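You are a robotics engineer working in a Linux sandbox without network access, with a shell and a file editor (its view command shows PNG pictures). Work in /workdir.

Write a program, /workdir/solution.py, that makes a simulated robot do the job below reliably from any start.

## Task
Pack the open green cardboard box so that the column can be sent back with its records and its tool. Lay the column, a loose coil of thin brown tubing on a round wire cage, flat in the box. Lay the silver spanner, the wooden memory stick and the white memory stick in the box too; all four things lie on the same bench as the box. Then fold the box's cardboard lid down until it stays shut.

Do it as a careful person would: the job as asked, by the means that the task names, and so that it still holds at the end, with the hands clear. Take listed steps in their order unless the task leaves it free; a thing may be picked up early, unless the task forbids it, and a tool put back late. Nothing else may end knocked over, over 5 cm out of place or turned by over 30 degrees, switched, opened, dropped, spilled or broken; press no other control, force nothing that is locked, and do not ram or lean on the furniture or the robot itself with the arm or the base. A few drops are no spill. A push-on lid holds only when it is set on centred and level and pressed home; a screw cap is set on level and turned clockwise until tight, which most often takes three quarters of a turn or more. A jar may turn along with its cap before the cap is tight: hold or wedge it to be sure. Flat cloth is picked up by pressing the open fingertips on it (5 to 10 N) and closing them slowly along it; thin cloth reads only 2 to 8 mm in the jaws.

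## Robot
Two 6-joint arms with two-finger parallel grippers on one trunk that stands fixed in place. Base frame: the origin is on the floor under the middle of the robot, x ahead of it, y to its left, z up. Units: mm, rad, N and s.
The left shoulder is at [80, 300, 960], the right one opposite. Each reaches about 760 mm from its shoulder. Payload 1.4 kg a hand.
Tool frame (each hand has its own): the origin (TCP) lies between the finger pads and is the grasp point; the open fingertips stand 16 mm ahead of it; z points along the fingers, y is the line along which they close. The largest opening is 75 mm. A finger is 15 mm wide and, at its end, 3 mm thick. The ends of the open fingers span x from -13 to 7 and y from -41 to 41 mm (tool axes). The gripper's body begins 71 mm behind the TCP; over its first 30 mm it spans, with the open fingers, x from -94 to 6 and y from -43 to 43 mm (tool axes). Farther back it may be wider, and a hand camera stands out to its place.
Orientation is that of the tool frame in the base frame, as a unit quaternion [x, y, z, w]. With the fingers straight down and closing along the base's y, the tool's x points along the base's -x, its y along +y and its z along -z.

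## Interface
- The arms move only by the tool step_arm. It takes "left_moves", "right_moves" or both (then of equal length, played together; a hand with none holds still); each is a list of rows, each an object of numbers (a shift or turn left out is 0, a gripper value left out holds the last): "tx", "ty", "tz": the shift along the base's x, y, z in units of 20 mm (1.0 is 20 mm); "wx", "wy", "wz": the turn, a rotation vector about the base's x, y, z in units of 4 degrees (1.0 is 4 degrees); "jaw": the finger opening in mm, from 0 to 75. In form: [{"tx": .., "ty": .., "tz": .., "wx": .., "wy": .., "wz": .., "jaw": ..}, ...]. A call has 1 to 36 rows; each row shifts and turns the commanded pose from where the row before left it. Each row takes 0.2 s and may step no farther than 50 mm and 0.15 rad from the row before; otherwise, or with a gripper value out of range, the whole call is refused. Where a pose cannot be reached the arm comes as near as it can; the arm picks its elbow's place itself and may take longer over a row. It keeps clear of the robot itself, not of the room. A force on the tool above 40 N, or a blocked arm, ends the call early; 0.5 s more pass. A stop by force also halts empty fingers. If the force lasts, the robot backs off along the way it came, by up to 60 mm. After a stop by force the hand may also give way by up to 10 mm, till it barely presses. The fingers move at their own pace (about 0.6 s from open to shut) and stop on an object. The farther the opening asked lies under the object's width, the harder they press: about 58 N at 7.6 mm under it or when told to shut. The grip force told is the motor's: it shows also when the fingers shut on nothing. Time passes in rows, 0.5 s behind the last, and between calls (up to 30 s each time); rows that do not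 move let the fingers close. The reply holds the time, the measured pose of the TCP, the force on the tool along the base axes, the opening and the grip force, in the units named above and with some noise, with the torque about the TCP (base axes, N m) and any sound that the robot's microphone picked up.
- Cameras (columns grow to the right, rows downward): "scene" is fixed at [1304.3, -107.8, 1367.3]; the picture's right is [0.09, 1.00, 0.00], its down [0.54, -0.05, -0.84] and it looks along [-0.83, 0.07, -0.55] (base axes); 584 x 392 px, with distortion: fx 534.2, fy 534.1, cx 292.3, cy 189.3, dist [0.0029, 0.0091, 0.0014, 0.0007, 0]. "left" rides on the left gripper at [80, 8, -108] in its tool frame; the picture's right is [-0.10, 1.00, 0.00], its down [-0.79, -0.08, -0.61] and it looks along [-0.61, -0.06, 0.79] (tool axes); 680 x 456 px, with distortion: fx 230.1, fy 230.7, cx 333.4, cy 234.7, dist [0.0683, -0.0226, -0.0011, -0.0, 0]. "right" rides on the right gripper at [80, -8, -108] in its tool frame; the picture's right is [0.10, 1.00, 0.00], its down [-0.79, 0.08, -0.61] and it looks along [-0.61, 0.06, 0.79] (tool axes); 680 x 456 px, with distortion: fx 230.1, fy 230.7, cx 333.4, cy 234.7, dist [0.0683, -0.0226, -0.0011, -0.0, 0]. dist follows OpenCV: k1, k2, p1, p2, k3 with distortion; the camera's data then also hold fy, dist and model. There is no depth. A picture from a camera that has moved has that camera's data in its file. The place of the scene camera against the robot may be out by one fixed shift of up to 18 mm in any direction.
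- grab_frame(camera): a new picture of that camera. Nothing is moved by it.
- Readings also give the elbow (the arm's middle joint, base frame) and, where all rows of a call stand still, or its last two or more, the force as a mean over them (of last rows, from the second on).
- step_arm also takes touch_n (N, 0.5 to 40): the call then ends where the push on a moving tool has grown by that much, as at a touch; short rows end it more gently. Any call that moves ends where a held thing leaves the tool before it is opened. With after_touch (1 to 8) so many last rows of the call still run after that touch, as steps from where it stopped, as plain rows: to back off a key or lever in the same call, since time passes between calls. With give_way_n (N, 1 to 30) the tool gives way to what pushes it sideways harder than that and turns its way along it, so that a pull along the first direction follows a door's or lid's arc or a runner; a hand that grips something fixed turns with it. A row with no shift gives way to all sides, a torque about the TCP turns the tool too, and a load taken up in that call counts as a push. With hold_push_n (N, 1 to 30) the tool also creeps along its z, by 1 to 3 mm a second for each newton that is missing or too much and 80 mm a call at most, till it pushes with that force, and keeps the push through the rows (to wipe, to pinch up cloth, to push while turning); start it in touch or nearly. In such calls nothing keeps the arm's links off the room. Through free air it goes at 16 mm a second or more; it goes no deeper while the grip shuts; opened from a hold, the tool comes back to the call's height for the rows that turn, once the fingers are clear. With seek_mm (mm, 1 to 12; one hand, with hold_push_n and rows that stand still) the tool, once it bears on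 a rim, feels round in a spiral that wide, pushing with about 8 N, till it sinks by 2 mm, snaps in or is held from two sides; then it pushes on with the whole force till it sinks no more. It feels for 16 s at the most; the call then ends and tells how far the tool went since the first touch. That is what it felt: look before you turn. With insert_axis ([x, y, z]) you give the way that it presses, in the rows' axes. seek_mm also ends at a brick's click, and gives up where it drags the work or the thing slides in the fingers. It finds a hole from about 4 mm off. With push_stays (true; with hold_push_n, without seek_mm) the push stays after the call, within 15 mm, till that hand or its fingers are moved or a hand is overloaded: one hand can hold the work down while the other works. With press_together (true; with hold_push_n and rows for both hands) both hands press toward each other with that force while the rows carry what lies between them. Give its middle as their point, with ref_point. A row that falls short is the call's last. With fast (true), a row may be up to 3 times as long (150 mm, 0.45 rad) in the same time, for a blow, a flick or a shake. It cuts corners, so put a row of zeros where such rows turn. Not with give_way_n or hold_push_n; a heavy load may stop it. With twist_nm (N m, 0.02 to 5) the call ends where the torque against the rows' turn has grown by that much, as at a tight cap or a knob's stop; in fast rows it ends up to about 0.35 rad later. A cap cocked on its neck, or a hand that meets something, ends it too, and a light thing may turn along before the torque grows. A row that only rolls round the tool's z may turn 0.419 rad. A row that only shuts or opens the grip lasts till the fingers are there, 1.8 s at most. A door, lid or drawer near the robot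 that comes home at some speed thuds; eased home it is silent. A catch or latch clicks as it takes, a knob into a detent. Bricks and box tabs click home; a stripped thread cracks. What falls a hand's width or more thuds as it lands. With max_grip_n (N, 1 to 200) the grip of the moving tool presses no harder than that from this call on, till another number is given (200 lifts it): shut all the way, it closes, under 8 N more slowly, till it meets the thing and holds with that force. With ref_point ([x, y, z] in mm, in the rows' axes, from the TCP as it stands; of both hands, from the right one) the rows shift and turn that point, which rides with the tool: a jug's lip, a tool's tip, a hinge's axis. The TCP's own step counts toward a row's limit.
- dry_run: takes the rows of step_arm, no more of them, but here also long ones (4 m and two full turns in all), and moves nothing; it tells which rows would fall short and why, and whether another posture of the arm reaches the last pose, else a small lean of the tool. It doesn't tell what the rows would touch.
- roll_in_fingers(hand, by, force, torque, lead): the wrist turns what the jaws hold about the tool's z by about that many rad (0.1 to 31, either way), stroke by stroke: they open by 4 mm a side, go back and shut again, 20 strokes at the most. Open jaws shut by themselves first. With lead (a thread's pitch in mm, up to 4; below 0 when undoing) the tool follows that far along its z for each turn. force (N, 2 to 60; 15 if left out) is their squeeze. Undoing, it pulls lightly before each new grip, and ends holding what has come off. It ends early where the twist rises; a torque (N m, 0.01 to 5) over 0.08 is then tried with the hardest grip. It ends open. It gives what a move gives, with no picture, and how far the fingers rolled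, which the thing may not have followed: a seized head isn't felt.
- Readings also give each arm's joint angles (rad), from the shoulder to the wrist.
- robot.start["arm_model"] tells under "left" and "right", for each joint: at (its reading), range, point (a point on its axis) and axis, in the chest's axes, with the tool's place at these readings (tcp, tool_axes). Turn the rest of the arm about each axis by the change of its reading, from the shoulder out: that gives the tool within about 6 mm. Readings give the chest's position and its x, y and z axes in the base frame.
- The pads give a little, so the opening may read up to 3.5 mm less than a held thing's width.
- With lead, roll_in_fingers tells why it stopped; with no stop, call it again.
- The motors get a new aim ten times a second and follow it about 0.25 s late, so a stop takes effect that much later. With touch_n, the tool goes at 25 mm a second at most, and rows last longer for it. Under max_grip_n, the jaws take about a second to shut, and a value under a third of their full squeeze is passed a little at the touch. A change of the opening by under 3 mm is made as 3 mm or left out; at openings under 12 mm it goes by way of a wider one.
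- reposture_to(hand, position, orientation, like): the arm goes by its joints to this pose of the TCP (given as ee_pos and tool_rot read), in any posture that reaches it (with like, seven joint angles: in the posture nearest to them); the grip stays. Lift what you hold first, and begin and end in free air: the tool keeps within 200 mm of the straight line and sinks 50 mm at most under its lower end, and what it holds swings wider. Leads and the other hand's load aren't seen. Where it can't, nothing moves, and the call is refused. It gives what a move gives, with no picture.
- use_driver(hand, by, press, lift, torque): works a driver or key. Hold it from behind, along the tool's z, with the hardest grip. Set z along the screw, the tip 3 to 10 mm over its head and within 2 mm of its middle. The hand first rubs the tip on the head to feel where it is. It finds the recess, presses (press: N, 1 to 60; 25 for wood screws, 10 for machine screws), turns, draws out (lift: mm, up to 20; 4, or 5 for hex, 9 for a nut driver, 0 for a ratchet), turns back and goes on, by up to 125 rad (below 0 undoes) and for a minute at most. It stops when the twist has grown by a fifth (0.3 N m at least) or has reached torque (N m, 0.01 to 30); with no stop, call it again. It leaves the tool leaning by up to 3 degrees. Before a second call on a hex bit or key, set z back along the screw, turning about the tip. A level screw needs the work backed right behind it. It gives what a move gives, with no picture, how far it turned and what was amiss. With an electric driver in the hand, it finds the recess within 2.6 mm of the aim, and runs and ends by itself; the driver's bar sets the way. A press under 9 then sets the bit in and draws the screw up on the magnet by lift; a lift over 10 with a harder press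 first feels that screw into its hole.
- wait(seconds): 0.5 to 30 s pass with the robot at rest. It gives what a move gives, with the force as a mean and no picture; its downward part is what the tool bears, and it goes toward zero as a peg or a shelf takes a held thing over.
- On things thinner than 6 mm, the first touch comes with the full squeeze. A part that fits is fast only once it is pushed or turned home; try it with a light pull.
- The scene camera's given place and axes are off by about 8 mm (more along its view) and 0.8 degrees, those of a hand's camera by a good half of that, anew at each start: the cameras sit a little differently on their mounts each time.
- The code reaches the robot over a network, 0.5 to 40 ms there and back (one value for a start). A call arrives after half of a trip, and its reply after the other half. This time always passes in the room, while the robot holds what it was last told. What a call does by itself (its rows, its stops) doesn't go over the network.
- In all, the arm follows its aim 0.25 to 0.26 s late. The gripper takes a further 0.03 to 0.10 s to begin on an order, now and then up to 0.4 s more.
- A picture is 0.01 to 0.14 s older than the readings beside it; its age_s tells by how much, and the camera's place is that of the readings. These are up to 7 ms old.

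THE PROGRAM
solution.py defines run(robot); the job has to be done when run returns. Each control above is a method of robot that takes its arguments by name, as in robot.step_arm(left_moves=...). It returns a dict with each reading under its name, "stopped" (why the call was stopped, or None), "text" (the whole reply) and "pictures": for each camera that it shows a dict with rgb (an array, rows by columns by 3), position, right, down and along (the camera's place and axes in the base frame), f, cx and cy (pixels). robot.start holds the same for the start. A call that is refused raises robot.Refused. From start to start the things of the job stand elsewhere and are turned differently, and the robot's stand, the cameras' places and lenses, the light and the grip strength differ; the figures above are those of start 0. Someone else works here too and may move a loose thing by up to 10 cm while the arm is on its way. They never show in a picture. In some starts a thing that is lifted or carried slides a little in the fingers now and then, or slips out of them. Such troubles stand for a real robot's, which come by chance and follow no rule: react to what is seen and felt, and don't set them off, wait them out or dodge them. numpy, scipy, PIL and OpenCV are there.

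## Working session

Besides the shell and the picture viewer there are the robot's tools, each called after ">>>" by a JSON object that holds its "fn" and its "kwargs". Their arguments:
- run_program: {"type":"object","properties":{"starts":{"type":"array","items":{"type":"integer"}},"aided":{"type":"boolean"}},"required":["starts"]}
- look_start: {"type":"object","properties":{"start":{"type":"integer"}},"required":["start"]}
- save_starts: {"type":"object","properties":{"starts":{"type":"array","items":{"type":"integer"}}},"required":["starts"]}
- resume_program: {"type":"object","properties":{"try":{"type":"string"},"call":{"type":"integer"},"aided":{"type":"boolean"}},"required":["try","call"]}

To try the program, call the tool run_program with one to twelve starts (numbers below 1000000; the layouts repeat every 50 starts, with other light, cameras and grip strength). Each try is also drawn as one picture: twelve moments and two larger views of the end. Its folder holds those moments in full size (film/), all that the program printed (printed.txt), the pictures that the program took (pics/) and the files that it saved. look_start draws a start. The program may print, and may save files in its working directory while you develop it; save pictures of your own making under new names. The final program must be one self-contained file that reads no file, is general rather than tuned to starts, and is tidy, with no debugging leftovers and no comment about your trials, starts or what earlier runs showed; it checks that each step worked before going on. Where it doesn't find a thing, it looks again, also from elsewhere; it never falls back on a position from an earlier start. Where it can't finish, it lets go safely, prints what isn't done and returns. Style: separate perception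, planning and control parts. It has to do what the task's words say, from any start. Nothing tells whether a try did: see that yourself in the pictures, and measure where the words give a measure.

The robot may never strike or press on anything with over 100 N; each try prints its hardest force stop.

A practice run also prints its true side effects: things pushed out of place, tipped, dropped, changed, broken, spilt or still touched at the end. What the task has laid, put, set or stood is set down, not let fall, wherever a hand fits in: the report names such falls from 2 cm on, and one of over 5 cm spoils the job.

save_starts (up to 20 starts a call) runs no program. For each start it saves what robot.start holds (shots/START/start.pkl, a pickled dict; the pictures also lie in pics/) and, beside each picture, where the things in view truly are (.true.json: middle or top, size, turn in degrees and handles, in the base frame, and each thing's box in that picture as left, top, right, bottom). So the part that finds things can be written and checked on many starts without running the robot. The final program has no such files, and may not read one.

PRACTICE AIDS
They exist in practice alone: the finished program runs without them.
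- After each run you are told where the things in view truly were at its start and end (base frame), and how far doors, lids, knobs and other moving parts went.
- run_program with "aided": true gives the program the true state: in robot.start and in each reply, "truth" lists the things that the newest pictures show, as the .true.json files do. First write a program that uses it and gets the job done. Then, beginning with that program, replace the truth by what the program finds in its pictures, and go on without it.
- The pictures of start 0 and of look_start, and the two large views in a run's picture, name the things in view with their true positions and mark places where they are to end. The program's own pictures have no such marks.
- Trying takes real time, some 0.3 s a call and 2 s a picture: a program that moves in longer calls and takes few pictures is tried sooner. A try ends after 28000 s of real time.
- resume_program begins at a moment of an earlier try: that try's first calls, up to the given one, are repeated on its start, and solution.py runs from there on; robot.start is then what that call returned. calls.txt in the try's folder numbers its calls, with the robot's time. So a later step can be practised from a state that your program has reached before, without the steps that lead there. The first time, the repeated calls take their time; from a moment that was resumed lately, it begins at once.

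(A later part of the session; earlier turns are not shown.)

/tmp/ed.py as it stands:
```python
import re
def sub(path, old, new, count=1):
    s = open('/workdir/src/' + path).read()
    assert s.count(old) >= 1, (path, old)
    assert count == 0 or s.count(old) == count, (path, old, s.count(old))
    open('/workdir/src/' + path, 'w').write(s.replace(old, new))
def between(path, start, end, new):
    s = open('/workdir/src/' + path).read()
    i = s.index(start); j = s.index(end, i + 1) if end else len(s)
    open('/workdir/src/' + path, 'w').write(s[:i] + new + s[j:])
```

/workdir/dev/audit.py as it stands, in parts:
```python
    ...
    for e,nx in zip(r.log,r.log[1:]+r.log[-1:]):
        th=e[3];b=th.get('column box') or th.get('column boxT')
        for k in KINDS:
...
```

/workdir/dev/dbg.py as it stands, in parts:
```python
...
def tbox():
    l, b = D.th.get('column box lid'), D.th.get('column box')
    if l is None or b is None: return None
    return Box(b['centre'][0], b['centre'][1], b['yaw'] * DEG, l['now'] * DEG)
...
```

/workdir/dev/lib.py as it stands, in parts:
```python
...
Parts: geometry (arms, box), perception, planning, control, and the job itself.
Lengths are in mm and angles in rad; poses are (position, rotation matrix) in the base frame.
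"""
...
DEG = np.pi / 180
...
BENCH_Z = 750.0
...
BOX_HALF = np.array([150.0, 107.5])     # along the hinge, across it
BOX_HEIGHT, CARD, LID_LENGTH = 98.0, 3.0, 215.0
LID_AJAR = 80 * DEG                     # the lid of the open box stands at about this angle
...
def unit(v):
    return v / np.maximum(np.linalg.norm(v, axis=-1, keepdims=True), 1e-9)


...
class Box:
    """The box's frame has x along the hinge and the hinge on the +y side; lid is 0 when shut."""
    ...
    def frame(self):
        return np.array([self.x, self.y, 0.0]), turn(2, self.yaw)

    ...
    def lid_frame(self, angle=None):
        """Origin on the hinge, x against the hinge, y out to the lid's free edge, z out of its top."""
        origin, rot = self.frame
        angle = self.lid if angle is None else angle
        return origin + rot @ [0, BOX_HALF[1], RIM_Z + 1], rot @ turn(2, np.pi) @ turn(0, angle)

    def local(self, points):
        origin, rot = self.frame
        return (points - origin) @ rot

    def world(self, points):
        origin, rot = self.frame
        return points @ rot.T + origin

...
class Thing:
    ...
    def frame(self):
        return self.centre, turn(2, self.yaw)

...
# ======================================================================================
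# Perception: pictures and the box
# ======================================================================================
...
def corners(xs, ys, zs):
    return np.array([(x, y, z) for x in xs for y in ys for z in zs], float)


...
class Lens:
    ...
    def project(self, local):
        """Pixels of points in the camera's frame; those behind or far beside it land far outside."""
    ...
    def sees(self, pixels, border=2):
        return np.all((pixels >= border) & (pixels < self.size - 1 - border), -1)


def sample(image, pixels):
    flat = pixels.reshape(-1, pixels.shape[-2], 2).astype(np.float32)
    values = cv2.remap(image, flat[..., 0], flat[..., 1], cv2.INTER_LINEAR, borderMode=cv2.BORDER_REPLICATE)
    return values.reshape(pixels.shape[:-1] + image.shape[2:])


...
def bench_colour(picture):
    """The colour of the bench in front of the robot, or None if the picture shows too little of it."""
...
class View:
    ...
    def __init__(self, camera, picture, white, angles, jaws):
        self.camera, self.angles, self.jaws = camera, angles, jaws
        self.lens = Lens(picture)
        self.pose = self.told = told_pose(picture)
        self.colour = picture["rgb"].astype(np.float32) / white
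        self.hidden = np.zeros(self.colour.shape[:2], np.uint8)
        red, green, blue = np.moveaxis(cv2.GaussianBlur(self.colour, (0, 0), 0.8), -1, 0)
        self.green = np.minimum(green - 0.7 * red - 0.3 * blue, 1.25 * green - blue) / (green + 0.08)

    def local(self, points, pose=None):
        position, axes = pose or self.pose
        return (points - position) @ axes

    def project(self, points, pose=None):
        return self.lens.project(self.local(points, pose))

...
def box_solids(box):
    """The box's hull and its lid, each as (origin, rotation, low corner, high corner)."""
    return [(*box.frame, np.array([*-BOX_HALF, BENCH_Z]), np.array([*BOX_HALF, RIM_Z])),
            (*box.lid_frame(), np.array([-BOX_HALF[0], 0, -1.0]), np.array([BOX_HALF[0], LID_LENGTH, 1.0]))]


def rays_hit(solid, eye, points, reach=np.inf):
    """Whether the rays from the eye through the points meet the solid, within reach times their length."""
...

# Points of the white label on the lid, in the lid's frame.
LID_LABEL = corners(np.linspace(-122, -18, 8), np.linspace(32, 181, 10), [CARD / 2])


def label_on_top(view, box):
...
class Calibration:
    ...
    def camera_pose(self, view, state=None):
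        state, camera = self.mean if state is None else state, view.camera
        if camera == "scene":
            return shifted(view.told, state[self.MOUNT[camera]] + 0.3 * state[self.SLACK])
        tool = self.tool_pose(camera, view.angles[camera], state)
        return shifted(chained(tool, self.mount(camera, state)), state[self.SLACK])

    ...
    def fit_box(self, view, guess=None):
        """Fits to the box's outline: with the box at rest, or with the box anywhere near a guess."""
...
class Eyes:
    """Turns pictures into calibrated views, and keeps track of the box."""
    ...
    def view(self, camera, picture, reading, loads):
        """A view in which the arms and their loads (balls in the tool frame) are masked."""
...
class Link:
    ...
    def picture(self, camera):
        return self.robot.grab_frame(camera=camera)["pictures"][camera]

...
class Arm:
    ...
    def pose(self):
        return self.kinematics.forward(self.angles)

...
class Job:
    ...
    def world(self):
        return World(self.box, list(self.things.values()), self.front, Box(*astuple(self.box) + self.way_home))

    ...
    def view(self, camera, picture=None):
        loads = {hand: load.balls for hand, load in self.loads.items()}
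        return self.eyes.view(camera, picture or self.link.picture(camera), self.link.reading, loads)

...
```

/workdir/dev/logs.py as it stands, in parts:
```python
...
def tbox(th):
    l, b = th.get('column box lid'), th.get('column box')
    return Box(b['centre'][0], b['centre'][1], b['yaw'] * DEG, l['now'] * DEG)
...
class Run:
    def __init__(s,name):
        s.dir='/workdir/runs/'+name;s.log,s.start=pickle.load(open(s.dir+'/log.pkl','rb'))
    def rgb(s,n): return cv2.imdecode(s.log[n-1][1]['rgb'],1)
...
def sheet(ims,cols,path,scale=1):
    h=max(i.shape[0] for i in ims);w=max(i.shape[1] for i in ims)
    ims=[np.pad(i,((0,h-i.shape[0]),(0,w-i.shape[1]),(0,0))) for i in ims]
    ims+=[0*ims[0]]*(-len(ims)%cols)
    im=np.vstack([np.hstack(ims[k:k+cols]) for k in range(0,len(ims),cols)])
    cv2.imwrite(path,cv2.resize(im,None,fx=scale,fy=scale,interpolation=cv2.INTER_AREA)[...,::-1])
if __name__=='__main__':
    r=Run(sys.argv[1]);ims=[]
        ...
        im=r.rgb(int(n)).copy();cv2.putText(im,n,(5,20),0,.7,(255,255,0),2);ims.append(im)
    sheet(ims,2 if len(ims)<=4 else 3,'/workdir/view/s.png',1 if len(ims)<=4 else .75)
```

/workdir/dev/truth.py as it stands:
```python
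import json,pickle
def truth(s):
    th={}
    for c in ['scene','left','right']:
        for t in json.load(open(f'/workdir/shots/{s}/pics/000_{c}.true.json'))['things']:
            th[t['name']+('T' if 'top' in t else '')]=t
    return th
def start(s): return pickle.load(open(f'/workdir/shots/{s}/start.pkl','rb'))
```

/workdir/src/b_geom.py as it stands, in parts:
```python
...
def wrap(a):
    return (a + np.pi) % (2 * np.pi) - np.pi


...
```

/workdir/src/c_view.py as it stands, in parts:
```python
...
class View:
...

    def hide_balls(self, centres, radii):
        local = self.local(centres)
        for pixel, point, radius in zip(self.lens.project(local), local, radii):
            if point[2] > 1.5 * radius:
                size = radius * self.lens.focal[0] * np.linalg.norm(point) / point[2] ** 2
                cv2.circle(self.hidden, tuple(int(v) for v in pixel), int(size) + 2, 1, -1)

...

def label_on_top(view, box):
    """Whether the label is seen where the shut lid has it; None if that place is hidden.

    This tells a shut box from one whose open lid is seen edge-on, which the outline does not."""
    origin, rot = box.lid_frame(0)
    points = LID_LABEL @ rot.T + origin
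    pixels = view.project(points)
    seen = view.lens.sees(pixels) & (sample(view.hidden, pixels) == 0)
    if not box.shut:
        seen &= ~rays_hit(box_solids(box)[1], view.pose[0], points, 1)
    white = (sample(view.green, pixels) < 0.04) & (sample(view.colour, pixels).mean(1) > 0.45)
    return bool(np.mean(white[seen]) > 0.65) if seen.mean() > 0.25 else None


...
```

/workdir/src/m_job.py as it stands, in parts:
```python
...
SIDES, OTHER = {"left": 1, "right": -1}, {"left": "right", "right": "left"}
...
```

```bash
cd /workdir && cat src/b_geom.py | sed -n 1,400p | grep -n "class Box" -A75; cat src/e_clear.py
```

```text
162:class Box:
163-    """The box's frame has x along the hinge and the hinge on the +y side; lid is 0 when shut."""
164-    x: float
165-    y: float
166-    yaw: float
167-    lid: float
168-
169-    @property
170-    def frame(self):
171-        return np.array([self.x, self.y, 0.0]), turn(2, self.yaw)
172-
173-    @property
174-    def shut(self):
175-        """Whether the lid is down, or nearly."""
176-        return self.lid < 10 * DEG
177-
178-    def lid_frame(self, angle=None):
179-        """Origin on the hinge, x against the hinge, y out to the lid's free edge, z out of its top."""
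180-        origin, rot = self.frame
181-        angle = self.lid if angle is None else angle
182-        return origin + rot @ [0, BOX_HALF[1], RIM_Z + 1], rot @ turn(2, np.pi) @ turn(0, angle)
183-
184-    def local(self, points):
185-        origin, rot = self.frame
186-        return (points - origin) @ rot
187-
188-    def world(self, points):
189-        origin, rot = self.frame
190-        return points @ rot.T + origin
191-
192-    def holds(self, points):
193-        return np.all(np.abs(self.local(points)[..., :2]) < BOX_HALF, -1)
194-
195-
196-@dataclass(frozen=True)
197-class Kind:
198-    name: str
199-    size: tuple                         # length, width, height
200-    grip_width: float                   # its width and its height where the fingers take it
201-    grip_height: float
202-    opening: float                      # the opening with which they come to it
203-    grip_at: float = 0.0                # the middle of the stretch that can be gripped, along the thing
204-    grip_range: float = 0.0
205-
206-
207-COLUMN = Kind("column", (168.0, 168.0, CAGE_HEIGHT), 20.0, CAGE_HEIGHT, 52.0)
208-SPANNER = Kind("spanner", (141.0, 23.0, 7.0), 10.0, 4.0, 38.0, 0.0, 30.0)
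209-WOODEN_STICK = Kind("wooden memory stick", (64.0, 21.0, 10.0), 21.0, 10.0, 44.0, -4.0, 10.0)
210-WHITE_STICK = Kind("white memory stick", (45.0, 19.0, 8.0), 19.0, 8.0, 42.0, -4.0, 4.0)
211-KINDS = (COLUMN, SPANNER, WOODEN_STICK, WHITE_STICK)
212-
213-
214-@dataclass
215-class Thing:
216-    """A thing lying flat; x runs along it: toward a stick's plug, toward the column's tag."""
217-    kind: Kind
218-    centre: np.ndarray
219-    yaw: float = 0.0
220-    likeness: float = 0.0               # how plainly it was seen
221-
222-    @property
223-    def frame(self):
224-        return self.centre, turn(2, self.yaw)
225-
226-    @property
227-    def ground(self):
228-        return self.centre[2] - self.kind.size[2] / 2
229-
230-
231-@dataclass
232-class World:
233-    """What is known of the bench."""
234-    box: Box
235-    things: list
236-    front: float                        # the x of the bench's edge
237-    home: Box = None                    # where the box belongs
# ======================================================================================
# Planning: clearance
# ======================================================================================

BEAM_FRONT, BEAM_TOP = 150.0, 905.0      # the beam that carries the arms
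THING_SCALE = 1.5                       # grazing a thing matters less than shoving the box
# Balls (x, y, z, radius) that fill the hand, in the tool frame; a finger's y counts from its pad.
FINGER_BALLS = np.array(
    [(x, 1.5, 13.5, 2.5) for x in (4, -3)] + [(x, 3, 2, 3.5) for x in (3, -5, -12)]
    + [(x, 5, -12, 6) for x in (1, -10, -20)] + [(x, 8, -28, 9) for x in (-2, -18, -34)]
    + [(-4, 13, -44, 12), (-28, 11, -44, 11), (-52, 9, -46, 10)]
    + [(-7, 18, -58, 14), (-34, 14, -58, 12), (-60, 11, -58, 11), (-85, 9, -58, 9)], float)
BODY_BALLS = np.array(
    [(x, y, -76, 13) for x in (-84, -58, -30, -4) for y in (-33, 33)]
    + [(x, y, -74, 13) for x in (-84, -4) for y in (-11, 11)] + [(-44, 0, -74, 16)]
    + [(-80, y, -102, 17) for y in (-15, 15)] + [(-44, 0, z, 31) for z in (-105, -130, -155, -180)]
    + [(x, 0, -114, 8) for x in (-4, 12, 28, 44, 60)] + [(72, 0, -114, 11), (86, 0, -114, 20)], float)
# Balls on the arm's links: (joint that they start from, link whose axes they use, x, y, z, radius).
LINK_BALLS = ([(0, 0, 0, 0, z, 42) for z in (90, 150, 210)]
              + [(1, 1, x, y, 0, r) for x, r in ((0, 44), (-62, 38)) for y in (-25, 25)]
              + [(1, 1, -58 + 0.24 * z, 0, z, 40) for z in (35, 75, 115, 150, 185, 220)]
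              + [(2, 2, 0, y, 0, 36) for y in (-15, 15)]
              + [(3, 2, x, 0, z, r) for x in (-48, -80) for z, r in ((0, 36), (-32, 28))])


def hand_balls(jaw):
    """The hand's balls, the fingers' first, for an opening or an array of them."""
    sides = np.repeat([0.5, -0.5, 0], [len(FINGER_BALLS), len(FINGER_BALLS), len(BODY_BALLS)])
    shut = np.vstack([FINGER_BALLS, FINGER_BALLS * [1, -1, 1, 1], BODY_BALLS])
    return shut + np.multiply.outer(jaw, np.outer(sides, [0, 1, 0, 0]))


def thing_balls(kind):
    """Balls that fill a thing, in its own frame."""
    length, width, height = kind.size
    if kind is COLUMN:
        radius = (CAGE_OUTER - CAGE_INNER) / 2
        return np.array([((CAGE_OUTER - radius) * np.cos(a), (CAGE_OUTER - radius) * np.sin(a), z, radius)
                         for a in np.arange(28) * 2 * np.pi / 28 for z in (radius - height / 2, height / 2 - radius)])
    radius = height / 2
    return np.array([(x, y, 0, radius) for y in (radius - width / 2, width / 2 - radius)
                     for x in np.linspace(radius - length / 2, length / 2 - radius, int(length / 20) + 2)])


def arm_balls(kinematics, q, tool_balls):
    """Centres (..., n, 3) and radii (n) of the balls of a whole arm; the tool's come first."""
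    places, rotations = kinematics.chain(q)
    tool = tool_balls[..., :3] @ transposed(rotations[-1]) + places[-1][..., None, :]
    links = np.stack([places[j] + rotations[k] @ np.array(ball[:3], float) for j, k, *ball in LINK_BALLS], -2)
    tool_radii = tool_balls[..., 3].reshape(-1, tool.shape[-2]).max(0, initial=0)
    return np.concatenate([tool, links], -2), np.r_[tool_radii, [ball[-1] for ball in LINK_BALLS]]


def world_gaps(world, centres, radii, lid=True):
    """From balls to everything but the bench and the box's floor. Things count as farther off than they are."""
    beam = outside(centres[..., 0] - BEAM_FRONT, centres[..., 2] - BEAM_TOP)
    gear = outside(world.front + WORK_DEPTH - centres[..., 0], centres[..., 2] - BENCH_Z - GEAR_HEIGHT)
    nearest = np.minimum.reduce([wall_distance(world.box, centres), beam, gear])
    nearest = (np.minimum(nearest, lid_distance(world.box, centres)) if lid else nearest) - radii
    for thing in world.things:
        nearest = np.minimum(nearest, THING_SCALE * (thing_distance(thing, centres) - radii))
    return nearest


class Body:
    """An arm in its world, with the openings that its fingers will have, its load's balls and the other arm's."""

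    def __init__(self, kinematics, world, jaws, load, other_arm):
        self.kinematics, self.world, self.other_arm = kinematics, world, other_arm
        self.balls = np.unique(np.vstack([*map(hand_balls, np.round(jaws)), *([] if load is None else [load])]), axis=0)

    def other_arm_distance(self, points):
        centres, radii = self.other_arm
        squares = (points ** 2).sum(-1)[..., None] - 2 * points @ centres.T + (centres ** 2).sum(-1)
        return (np.sqrt(np.maximum(squares, 0)) - radii).min(-1)

    def gaps(self, q):
        centres, radii = arm_balls(self.kinematics, q, self.balls)
        gaps = np.minimum(world_gaps(self.world, centres, radii), centres[..., 2] - FLOOR_Z - radii)
        gaps[..., ::3] = np.minimum(gaps[..., ::3], self.other_arm_distance(centres[..., ::3, :]) - radii[::3] - 30)
        return gaps

    def clearance(self, q):
        return self.gaps(q).min(-1)
```

```bash
cd /workdir/dev && export OMP_NUM_THREADS=1 && python - <<'E'
from truth import *
from lib import *
np.set_printoptions(precision=0,suppress=True,linewidth=200)
import os
for base in (3,0,11,10):
    for s in range(base,500,50):
        if not os.path.exists(f'/workdir/shots/{s}'): continue
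        st=start(s);th=truth(s);p=st['pictures']['scene'];b=th.get('column box') or th['column boxT'];c=b.get('centre') or b['top']
        box=Box(c[0],c[1],b['yaw']*DEG,LID_AJAR)
        el=[]
        for bx in (box,replace(box,yaw=box.yaw+np.pi)):
            o,r=bx.lid_frame();el.append(np.degrees(np.arcsin(unit((np.array(p['position'])-o)@r)[2])))
        print(s,np.array(p['position']),round(p['f']),np.array([*c[:2],b['yaw']]),'lid slant',np.array(el),'white',bench_colour(p), 'sat',round(float((p['rgb']>=250).any(2).mean()),2))
E
```

```text
3 [ 966.  679. 1421.] 520 [ 508.   13. -120.] lid slant [ 3. -4.] white [179. 174. 150.] sat 0.0
103 [ 917.  941. 1765.] 539 [ 508.   13. -120.] lid slant [-2.  7.] white [176. 170. 149.] sat 0.0
153 [ 964.  850. 1831.] 539 [ 508.   13. -120.] lid slant [2. 4.] white [188. 188. 174.] sat 0.0
203 [ 780.  621. 1630.] 528 [ 508.   13. -120.] lid slant [-2.  5.] white [214. 212. 194.] sat 0.04
253 [ 875.  667. 1523.] 534 [ 508.   13. -120.] lid slant [0. 1.] white [188. 173. 151.] sat 0.01
303 [ 824.  609. 1616.] 536 [ 508.   13. -120.] lid slant [0. 3.] white [221. 231. 223.] sat 0.17
353 [ 980.  523. 1574.] 506 [ 508.   13. -120.] lid slant [10. -7.] white [223. 224. 214.] sat 0.02
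403 [ 878.  700. 1480.] 537 [ 508.   13. -120.] lid slant [-1.  2.] white [213. 213. 203.] sat 0.02
453 [1007.  977. 1656.] 539 [ 508.   13. -120.] lid slant [-1.  4.] white [216. 209. 188.] sat 0.02
0 [1304. -108. 1367.] 534 [600. -25. -22.] lid slant [ 11. -13.] white [171. 172. 155.] sat 0.0
100 [1359. -115. 1861.] 539 [600. -25. -22.] lid slant [12. -6.] white [170. 164. 149.] sat 0.0
150 [1172. -466. 1382.] 530 [600. -25. -22.] lid slant [-13.  12.] white [233. 209. 180.] sat 0.16
200 [1573.   44. 1601.] 539 [600. -25. -22.] lid slant [ 22. -18.] white [224. 208. 185.] sat 0.03
250 [1274. -184. 1402.] 533 [600. -25. -22.] lid slant [ 6. -7.] white [184. 188. 170.] sat 0.0
300 [1215. -267. 1458.] 524 [600. -25. -22.] lid slant [ 0. -0.] white [179. 189. 181.] sat 0.0
350 [1183.  -39. 1545.] 539 [600. -25. -22.] lid slant [ 14. -12.] white [204. 210. 202.] sat 0.0
11 [ 673.  470. 1680.] 441 [578.  -4. -99.] lid slant [3. 1.] white [194. 199. 195.] sat 0.02
111 [ 749.  893. 1762.] 539 [578.  -4. -99.] lid slant [4. 1.] white [158. 157. 145.] sat 0.0
211 [ 575.  515. 1672.] 409 [578.  -4. -99.] lid slant [-3.  7.] white [200. 189. 168.] sat 0.02
261 [ 737.  432. 1681.] 472 [578.  -4. -99.] lid slant [ 8. -3.] white [194. 193. 174.] sat 0.01
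311 [ 866.  858. 1749.] 539 [578.  -4. -99.] lid slant [ 9. -4.] white [216. 211. 191.] sat 0.01
361 [ 787.  456. 1644.] 486 [578.  -4. -99.] lid slant [10. -6.] white [227. 218. 203.] sat 0.06
10 [ 964. -611. 1382.] 434 [522. -20.  87.] lid slant [-30.  32.] white [205. 196. 178.] sat 0.0
110 [1145.   -2. 1588.] 539 [522. -20.  87.] lid slant [-35.  45.] white [207. 201. 180.] sat 0.0
210 [1261.  -85. 1425.] 539 [522. -20.  87.] lid slant [-46.  58.] white [218. 208. 181.] sat 0.01
260 [1127. -378. 1454.] 480 [522. -20.  87.] lid slant [-38.  45.] white [221. 221. 204.] sat 0.03
310 [1263.  -24. 1435.] 539 [522. -20.  87.] lid slant [-45.  57.] white [166. 170. 164.] sat 0.0
360 [1176. -141. 1527.] 539 [522. -20.  87.] lid slant [-38.  49.] white [198. 191. 171.] sat 0.0
```

```bash
cd /workdir/dev && export OMP_NUM_THREADS=1 && cp -r ../src ../src_036 && python - <<'E'
import sys
sys.path.insert(0,'/workdir/dev')
from ed import *
sub('c_view.py', """        self.colour = picture["rgb"].astype(np.float32) / white
""", """        colour = picture["rgb"].astype(np.float32) / white
        self.colour = np.where(picture["rgb"] > 245, colour.max(2, keepdims=True), colour)      # glare has no tint
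""")
sub('c_view.py', """# Points of the white label on the lid, in the lid's frame.
LID_LABEL = corners(np.linspace(-122, -18, 8), np.linspace(32, 181, 10), [CARD / 2])

""", """# Points of the lid, and of the white label on its top, in the lid's frame.
LID_POINTS = corners(np.linspace(-130, 130, 14), np.linspace(20, 200, 10), [0])
LID_LABEL = corners(np.linspace(-122, -18, 8), np.linspace(32, 181, 10), [CARD / 2])


def lid_evidence(view, box):
    \"\"\"How much of the lid's place, beside the box's hull and off the label, is seen green, less how much is not.\"\"\"
    origin, rot = box.lid_frame()
    points = LID_POINTS @ rot.T + origin
    pixels, slant = view.project(points), unit(view.pose[0] - points) @ rot[:, 2]
    seen = view.lens.sees(pixels) & (sample(view.hidden, pixels) == 0) & ((slant < 0) | (LID_POINTS[:, 0] > 0))
    seen &= ~rays_hit(box_solids(box)[0], view.pose[0], points)
    return float(np.sum(np.where(sample(view.green, pixels) > 0.04, 1, -1) * np.abs(slant), where=seen))

""")
E
cd /workdir && dev/build.sh dev/dbg.py && cd dev && cat > y3.py <<'E'
from truth import *
from lib import *
import os,sys
np.set_printoptions(precision=1,suppress=True,linewidth=200)
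res=[]
for s in sorted(map(int,os.listdir('/workdir/shots'))):
    st=start(s);th=truth(s);b=th.get('column box') or th['column boxT'];c=b.get('centre') or b['top']
    t=Box(c[0],c[1],b['yaw']*DEG,LID_AJAR)
    E=Eyes(st);vs=[E.view(cam,st['pictures'][cam],st,{}) for cam in ('scene','left','right')]
    f=E.calibration.fit_box(vs[0],t); box=replace(f.box,lid=LID_AJAR)
    vs[0].pose=E.calibration.camera_pose(vs[0],f.state)
    ev=np.array([[lid_evidence(v,bx) for v in vs] for bx in (box,replace(box,yaw=box.yaw+np.pi))])
    res.append((ev[0].sum()-ev[1].sum(),s,ev[0],ev[1],f.box.lid/DEG))
for r in sorted(res,key=lambda r:r[0])[:16]: print(round(r[0],1),*r[1:4],round(r[4]))
print([ (r[1],round(r[4])) for r in res if abs(r[4]-80)>4])
E
python y3.py
```

```text
7.3 112 [0.4 7.2 6.8] [-0.7 15.8 -8.1] 80
13.5 101 [-1.1  0.   3.5] [-0.2 -7.  -3.8] 80
14.2 20 [ 7.3  0.  10. ] [ -4.6 -16.7  24.4] 80
14.4 16 [0.1 5.6 0. ] [-1.2  0.  -7.5] 80
17.2 13 [1. 0. 0.] [ -2.6 -13.6   0. ] 80
17.7 8 [16.7  4.2  0. ] [-1.6  4.8  0. ] 80
18.0 12 [ 6.4  7.9 -1.1] [-15.3  16.4  -5.9] 80
20.1 116 [5.1 9.4 0. ] [-4.4  0.  -1.2] 80
20.4 4 [3.6 0.  0. ] [-3.9 -9.4 -3.5] 80
22.7 115 [ 0.7  0.7 10.2] [ -0.2   5.  -15.9] 80
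28.1 26 [ 0.7  0.5 26.7] [-6.9  0.   6.8] 80
28.2 139 [ 8.   0.  11.5] [-0.8 -4.3 -3.6] 80
31.3 39 [ 3.5  0.9 15.8] [-0.3 -7.6 -3.1] 81
31.3 123 [2.6 5.8 6.7] [-11.4   2.7  -7.4] 80
31.8 21 [ 0.1 17.5  2.9] [  0.1   2.6 -14. ] 80
33.5 104 [6.9 0.  0. ] [-13.6 -13.1   0. ] 81
[(11, -2), (153, -4)]
```

```bash
cd /workdir/dev && export OMP_NUM_THREADS=1 && cat > y4.py <<'E'
from logs import *
import os
np.set_printoptions(precision=1,suppress=True,linewidth=200)
res=[];drift=[]
rng=np.random.default_rng(0)
for d in sorted(glob.glob('/workdir/runs/02[248]_start*')+glob.glob('/workdir/runs/03[56]_start*')):
    if d.endswith('153'): continue
    r=Run(os.path.basename(d)); t=tbox(r.log[0][3]) if 'column box' in r.log[0][3] else None
    if t is None:
        b=r.log[0][3]['column boxT'];t=Box(*b['top'][:2],b['yaw']*DEG,LID_AJAR)
    E=Eyes(r.start); mk=lambda n:E.view(r.log[n][0],dict(r.log[n][1],rgb=r.rgb(n+1)),r.log[n][2],{})
    vs=[mk(n) for n in range(3)]
    f=E.calibration.fit_box(vs[0],t); box=replace(f.box,lid=LID_AJAR)
    ps=[]
    for h,s in SIDES.items():
        for n,e in enumerate(r.log[:40]):
            if e[0]==h and np.linalg.norm(np.array(e[2][h+'_ee_pos'])-[340,450*s,970])<40 and abs(e[4][36]-box.x)<25 and abs(e[4][38]-box.yaw+np.pi)%(2*np.pi)-np.pi<.1 and abs(e[4][39]-LID_AJAR)<.1: ps.append(mk(n));break
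    ev=np.array([[lid_evidence(v,bx) for v in vs+ps] for bx in (box,replace(box,yaw=box.yaw+np.pi))])
    res.append((ev[0].sum()-ev[1].sum(),d[-12:],ev[0]-ev[1]))
    k=0
    for n,e in enumerate(r.log):
        if e[0]=='scene' and n>12 and 'column box lid' in e[3] and n%3==0 and k<4:
            bx=replace(Box(*r.log[min(n+1,len(r.log)-1)][4][36:40]),lid=e[3]['column box lid']['now']*DEG)
            o,rot=bx.lid_frame();sl=np.degrees(np.arcsin(unit((np.array(e[1]['position'])-o)@rot)[2]))
            if abs(sl)<6 and not bx.shut:
                k+=1;v=r.view(n+1,after=False)
                g=Box(*np.array(astuple(bx))+rng.normal(size=4)*[8,8,2*DEG,2*DEG]);f=r.E.calibration.fit_box(v,g)
                drift.append((abs(f.box.lid-bx.lid)/DEG,d[-12:],n+1,round(sl,1),round(f.share,2),f.count,round(np.sqrt(f.cov[39,39])/DEG,1),round(np.hypot(f.box.x-bx.x,f.box.y-bx.y),1)))
for r in sorted(res,key=lambda r:r[0])[:8]: print(round(r[0],1),*r[1:])
print(len(drift))
for x in sorted(drift)[::-1][:14]: print(round(x[0],1),*x[1:])
E
python y4.py
```

```text
18.0 022_start101 [-1.3  7.   7.3  5.   0. ]
63.3 022_start115 [ 0.9 -4.3 26.2 17.5 23.1]
65.4 028_start119 [ 67.9   8.6 -21.4  17.6  -7.4]
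68.9 028_start132 [ 14.5   8.9  12.  -22.7  56.2]
72.1 035_start139 [  8.8   4.3  15.1 -36.5  80.4]
72.4 036_start139 [  8.8   4.3  15.1 -36.4  80.6]
75.5 022_start112 [ 0.8 -8.7 11.4 11.3 60.6]
76.2 024_start112 [ 0.8 -8.7 11.4 12.2 60.4]
72
4.8 035_start139 25 -3.0 0.61 80 0.2 10.2
0.9 035_start108 19 0.2 0.99 201 0.2 0.0
0.9 022_start111 25 3.5 0.87 78 0.3 4.1
0.8 024_start108 19 0.0 1.0 191 0.2 0.1
0.8 024_start108 28 -0.0 0.99 135 0.2 0.3
0.8 024_start108 25 0.0 1.0 203 0.2 0.3
0.7 035_start108 28 0.1 0.99 173 0.2 0.2
0.7 035_start108 31 0.2 0.99 205 0.2 0.0
0.6 035_start137 16 6.0 0.98 145 0.3 0.0
0.6 035_start108 37 0.1 0.99 202 0.2 0.3
0.6 024_start108 37 -0.0 0.99 186 0.2 0.3
0.6 036_start155 25 2.9 0.96 116 0.3 0.8
0.5 036_start139 16 -3.0 1.0 214 0.2 0.1
0.5 035_start139 16 -2.9 1.0 217 0.2 0.1
```

```bash
cd /workdir/dev && export OMP_NUM_THREADS=1 && python - <<'E'
import sys
sys.path.insert(0,'/workdir/dev')
from ed import *
between('c_view.py', "def lid_evidence(view, box):", "def label_on_top", '''def lid_evidence(view, box):
    """How much more of the lid is seen green than not, where the box would leave the view free if turned about."""
    origin, rot = box.lid_frame()
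    points = LID_POINTS @ rot.T + origin
    pixels, slant = view.project(points), unit(view.pose[0] - points) @ rot[:, 2]
    seen = view.lens.sees(pixels) & (sample(view.hidden, pixels) == 0)
    seen &= (slant < 0) | (LID_POINTS[:, 0] > LID_LABEL[:, 0].max() + 20)
    for solid in box_solids(box.turned_about):
        seen &= ~rays_hit(solid, view.pose[0], points)
    return float(np.sum(np.where(sample(view.green, pixels) > 0.04, 1, -1) * np.abs(slant), where=seen))


''')
sub('b_geom.py', '''    def lid_frame(self, angle=None):''', '''    @property
    def turned_about(self):
        return replace(self, yaw=float(wrap(self.yaw + np.pi)))

    def lid_frame(self, angle=None):''')
E
cd /workdir && dev/build.sh dev/dbg.py && cd dev && python y3.py | head -8 && sed -i 's/^    k=0$/    k=9/' y4.py && python y4.py
```

```text
4.9 101 [-1.1  0.   4.3] [-0.2  0.1 -1.5] 80
7.3 26 [0.7 0.5 0. ] [-6.9  0.   0.9] 80
8.3 115 [ 0.7  0.  10.2] [-0.2  2.8  0. ] 80
10.2 39 [3.5 0.  3.3] [-0.3  0.  -3.1] 81
10.3 300 [0.4 3.8 0. ] [-0.4 -5.8  0. ] 80
10.6 112 [0.4 1.5 0. ] [-0.7  0.  -8.1] 80
10.7 16 [0.1 1.9 0. ] [-1.2  0.  -7.5] 80
10.7 116 [5.1 0.  0. ] [-4.4  0.  -1.2] 80
9.3 022_start101 [-1.3 -0.1  5.8  5.   0. ]
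18.2 022_start115 [ 0.9 -2.8 10.2 -2.1 12. ]
35.4 022_start116 [ 9.2  0.   1.2 20.7  4.3]
45.6 036_start159 [11.8  2.9  0.7 30.1  0. ]
51.5 022_start130 [16.6 17.3  2.6  6.6  8.5]
54.2 035_start139 [ 8.8  0.   3.6  0.  41.8]
54.4 022_start111 [ 0.7  3.3 11.8 33.8  4.8]
55.1 036_start139 [ 8.8  0.   3.6  0.  42.7]
0
```

```bash
cd /workdir/dev && export OMP_NUM_THREADS=1 && cat > y5.py <<'E'
from logs import *
import os
ims=[]
for name in ('022_start101','022_start115'):
    r=Run(name); t=tbox(r.log[0][3])
    E=Eyes(r.start); mk=lambda n:E.view(r.log[n][0],dict(r.log[n][1],rgb=r.rgb(n+1)),r.log[n][2],{})
    ns=[0,1,2]
    vs=[mk(n) for n in ns]
    f=E.calibration.fit_box(vs[0],t); box=replace(f.box,lid=LID_AJAR);vs[0].pose=E.calibration.camera_pose(vs[0],f.state)
    for h,s in SIDES.items():
        for n,e in enumerate(r.log[:40]):
            if e[0]==h and np.linalg.norm(np.array(e[2][h+'_ee_pos'])-[340,450*s,970])<40: vs.append(mk(n));ns.append(n);break
    for n,v in zip(ns,vs):
        im=r.rgb(n+1).copy()
        for bx,c in ((box,(255,255,0)),(box.turned_about,(255,0,0))):
            o,rot=bx.lid_frame()
            for p in v.project(LID_POINTS@rot.T+o): cv2.circle(im,tuple(map(int,p)),2,c,-1)
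        ims.append(im)
    ims.append(0*im)
sheet(ims,3,'/workdir/view/s.png',.7)
E
python y5.py
```

```text
(no output)
```

View /workdir/view/s.png

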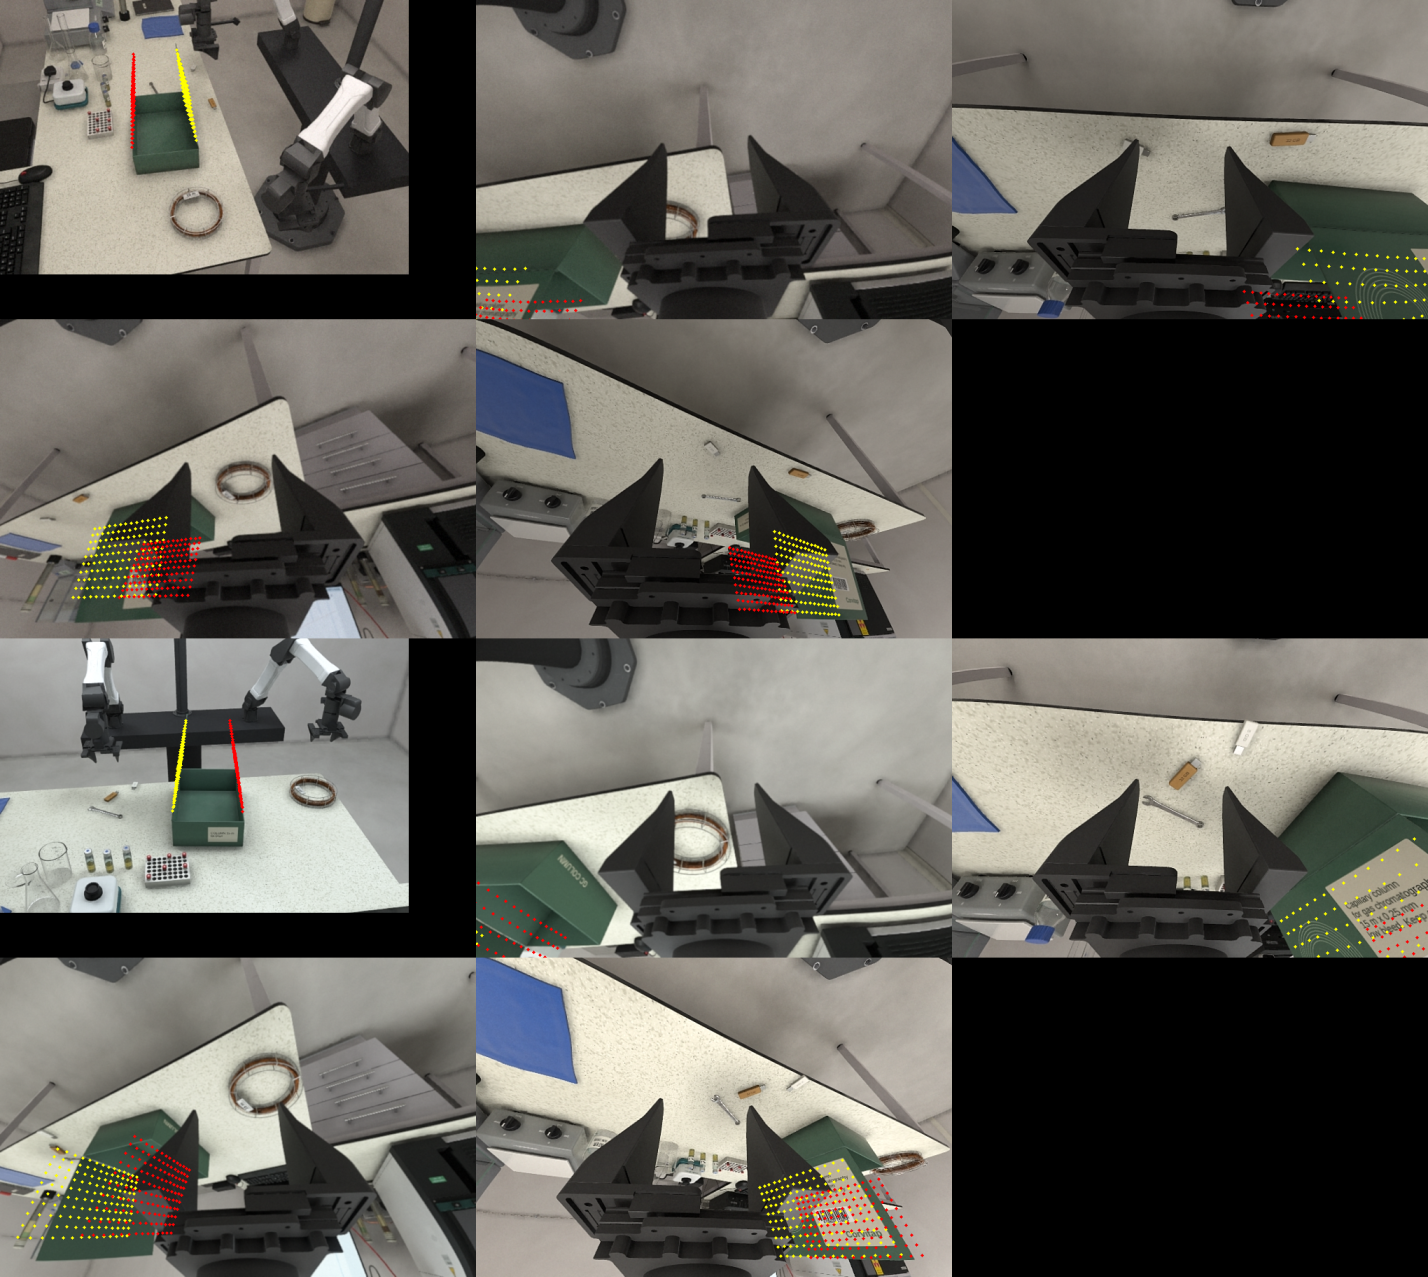

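```bash
cd /workdir/dev && export OMP_NUM_THREADS=1 && grep -n "BOX_HALF\b.*=\|RIM_Z.*=\|CARD" ../src/b_geom.py | head -5 && cat > y6.py <<'E'
from truth import *
from lib import *
from logs import sheet
import os,sys
ims=[];acc={-1:[],1:[]}
ys,zs=np.meshgrid(np.arange(110,-110,-1.),np.arange(850,745,-1.))
for s in sorted(map(int,os.listdir('/workdir/shots'))):
    st=start(s);th=truth(s);b=th.get('column box') or th['column boxT'];c=b.get('centre') or b['top']
    t=Box(c[0],c[1],b['yaw']*DEG,LID_AJAR)
    E=Eyes(st);v=E.view('scene',st['pictures']['scene'],st,{})
    f=E.calibration.fit_box(v,t); box=f.box;v.pose=E.calibration.camera_pose(v,f.state)
    e=unit(box.local(v.pose[0])-[0,0,800])
    if abs(e[0])>.45:
        sg=int(np.sign(e[0]))
        px=v.project(box.world(np.stack([0*ys+sg*BOX_HALF[0],ys,zs],-1)))
        im=np.clip(sample(v.colour,px)*220,0,255).astype(np.uint8);acc[sg].append((s,im))
print({k:len(a) for k,a in acc.items()})
for sg in (-1,1):
    for s,im in acc[sg][:23]:
        im=im.copy();cv2.putText(im,f'{s} {sg}',(3,14),0,.5,(255,255,0),1);ims.append(im)
    ims.append(np.median([a[1] for a in acc[sg]],0).astype(np.uint8))
sheet(ims,6,'/workdir/view/s.png',1)
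m=np.median([a[1] for a in acc[-1]],0).mean(2)>95
m[:12]=m[-12:]=0;m[:,:10]=m[:,-10:]=0
print(ys[m].min(),ys[m].max(),zs[m].min(),zs[m].max())
E
python y6.py
```

```text
11:BOX_HALF = np.array([150.0, 107.5])     # along the hinge, across it
12:BOX_HEIGHT, CARD, LID_LENGTH = 98.0, 3.0, 215.0
14:FLOOR_Z, RIM_Z = BENCH_Z + CARD, BENCH_Z + BOX_HEIGHT
266:    middle = BOX_HALF - CARD / 2
267:    return outside(np.abs(outside(np.abs(x) - middle[0], np.abs(y) - middle[1])) - CARD / 2, z - RIM_Z)
{-1: 32, 1: 36}
-91.0 1.0 769.0 829.0
```

View /workdir/view/s.png

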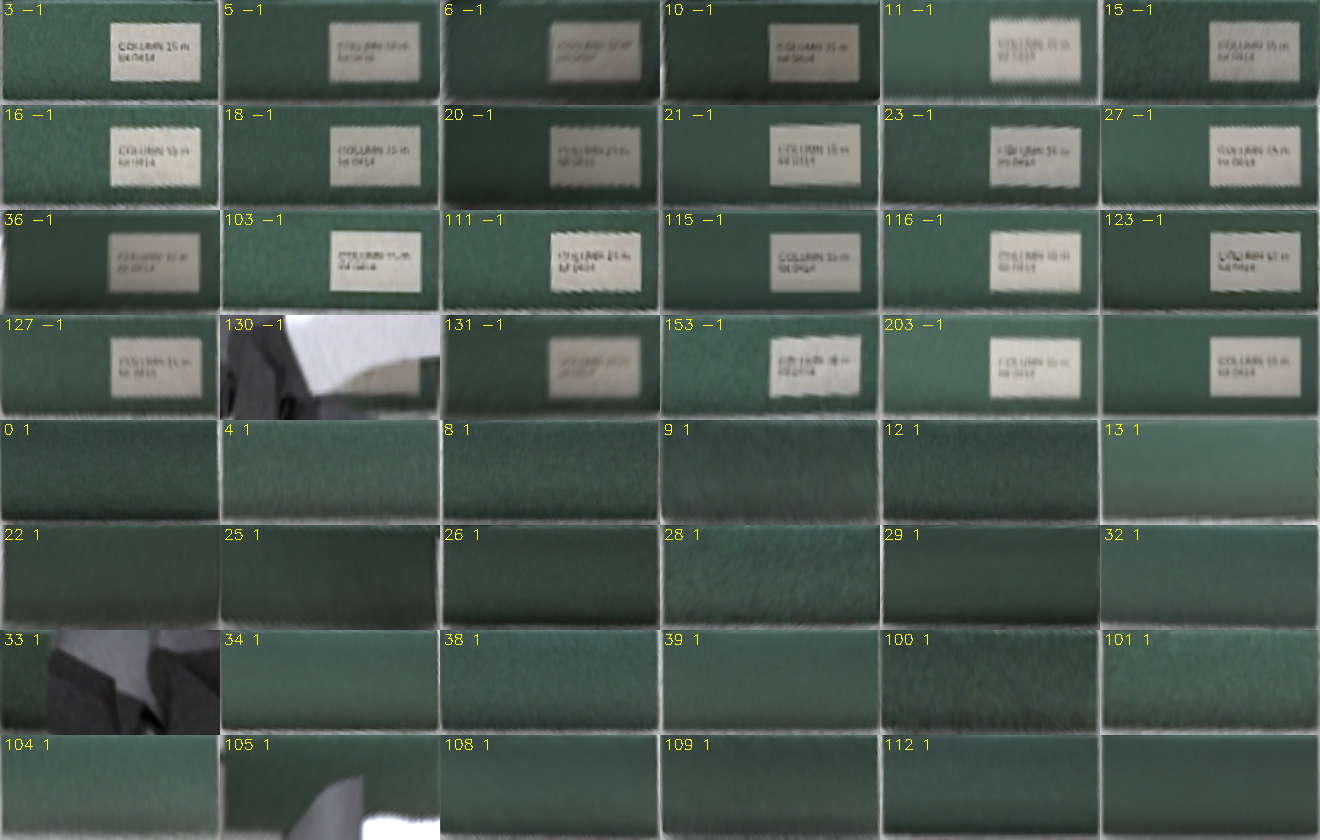

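```bash
cd /workdir/dev && export OMP_NUM_THREADS=1 && python - <<'E'
import sys
sys.path.insert(0,'/workdir/dev')
from ed import *
between('c_view.py', "# Points of the lid, and of the white label", "def label_on_top", '''# Points of the lid and of the white label on its top, in the lid's frame; of the label on one end wall, in the box's.
LID_POINTS = corners(np.linspace(-130, 130, 14), np.linspace(20, 200, 10), [0])
LID_LABEL = corners(np.linspace(-122, -18, 8), np.linspace(32, 181, 10), [CARD / 2])
END_LABEL = corners([-BOX_HALF[0]], np.linspace(-83, -12, 10), BENCH_Z + np.linspace(26, 72, 8))


def hinge_evidence(view, box):
    """How much a picture speaks for an open box being this way round, by its lid and by the label on its end."""
    origin, rot = box.lid_frame()
    points = LID_POINTS @ rot.T + origin
    pixels, slant = view.project(points), unit(view.pose[0] - points) @ rot[:, 2]
    seen = view.shows(pixels) & ((slant < 0) | (LID_POINTS[:, 0] > 0))
    for solid in box_solids(box.turned_about):
        seen &= ~rays_hit(solid, view.pose[0], points)
    by_lid = np.sum(np.where(sample(view.green, pixels) > 0.04, 1, -1) * np.abs(slant), where=seen)
    label, beside = (view.project(box.world(END_LABEL * [1, side, 1])) for side in (1, -1))
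    bright = sample(view.colour, label).mean(1) > 1.3 * sample(view.colour, beside).mean(1)
    slant = np.maximum(unit(END_LABEL - box.local(view.pose[0]))[:, 0], 0)
    return by_lid + np.sum(np.where(bright, 1, -1) * slant, where=view.shows(label) & view.shows(beside))


''')
sub('c_view.py', "    seen = view.lens.sees(pixels) & (sample(view.hidden, pixels) == 0)\n    if not box.shut:", "    seen = view.shows(pixels)\n    if not box.shut:")
sub('c_view.py', "    def hide_balls(self, centres, radii):", '''    def shows(self, pixels):
        return self.lens.sees(pixels) & (sample(self.hidden, pixels) == 0)

    def hide_balls(self, centres, radii):''')
E
grep -n "sample(view.hidden" ../src/*.py; cd /workdir && dev/build.sh dev/dbg.py && cd dev && cat > y7.py <<'E'
from truth import *
from logs import *
import os,sys
np.set_printoptions(precision=1,suppress=True,linewidth=200)
def cases():
    for s in sorted(map(int,os.listdir('/workdir/shots'))):
        st=start(s);th=truth(s);b=th.get('column box') or th['column boxT'];c=b.get('centre') or b['top']
        yield f's{s}',st,st['pictures']['scene'],st,Box(c[0],c[1],b['yaw']*DEG,LID_AJAR)
    seen=set()
    for d in sorted(glob.glob('/workdir/runs/0[123][0-9]_start*'))[::-1]:
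        s=d.split('start')[1]
        if s in seen or not os.path.exists(d+'/log.pkl'): continue
        try: r=Run(os.path.basename(d))
        except Exception: continue
        th=r.log[0][3];b=th.get('column box') or th.get('column boxT')
        if b is None or r.start['t']>0: continue
        c=b.get('centre') or b['top']
        for n,e in enumerate(r.log[:26]):
            if e[0]=='scene' and all(np.linalg.norm(np.array(e[2][h+'_ee_pos'])-[340,450*sg,970])<40 for h,sg in SIDES.items()):
                seen.add(s);yield f'p{s}',r.start,dict(e[1],rgb=r.rgb(n+1)),e[2],Box(c[0],c[1],b['yaw']*DEG,LID_AJAR);break
if __name__=='__main__':
  res=[]
  for name,st,pic,reading,t in cases():
    E=Eyes(st);v=E.view('scene',pic,reading,{})
    E.calibration.cov[36:40,36:40]=0
    f=E.calibration.fit_box(v,t); box=replace(f.box,lid=LID_AJAR)
    v.pose=E.calibration.camera_pose(v,f.state)
    ev=[hinge_evidence(v,bx) for bx in (box,box.turned_about)]
    res.append((ev[0]-ev[1],name,np.array(ev),f.box.lid/DEG))
  print(len(res))
  for r in sorted(res,key=lambda r:r[0])[:14]: print(round(r[0],1),*r[1:3],round(r[3]))
  print([ (r[1],round(r[3])) for r in res if abs(r[3]-80)>3])
E
python y7.py
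```

```text
../src/c_view.py:195:    blind = ndimage.maximum_filter1d((sample(view.hidden, line) > 0) | ~view.lens.sees(line, 0), 13, axis=1)
../src/d2_things.py:78:    seen = view.lens.sees(pixels) & (local[..., 2] > 30) & (sample(view.hidden, pixels) == 0)
192
16.1 s130 [ 8.  -8.1] 80
22.7 p71 [22.5 -0.2] 80
28.5 p50 [  0.3 -28.1] 80
28.7 s137 [24.1 -4.7] 80
28.8 p137 [24.1 -4.7] 80
29.1 s11 [28.3 -0.8] 80
29.2 p11 [28.4 -0.8] 80
29.4 s21 [29.5  0.1] 80
32.1 s261 [26.  -6.2] 80
34.0 p155 [33. -1.] 80
35.4 s132 [ 14.5 -21. ] 80
35.5 p132 [ 14.5 -21. ] 80
37.2 p105 [35.9 -1.2] 80
38.8 s105 [36.  -2.7] 80
[]
```

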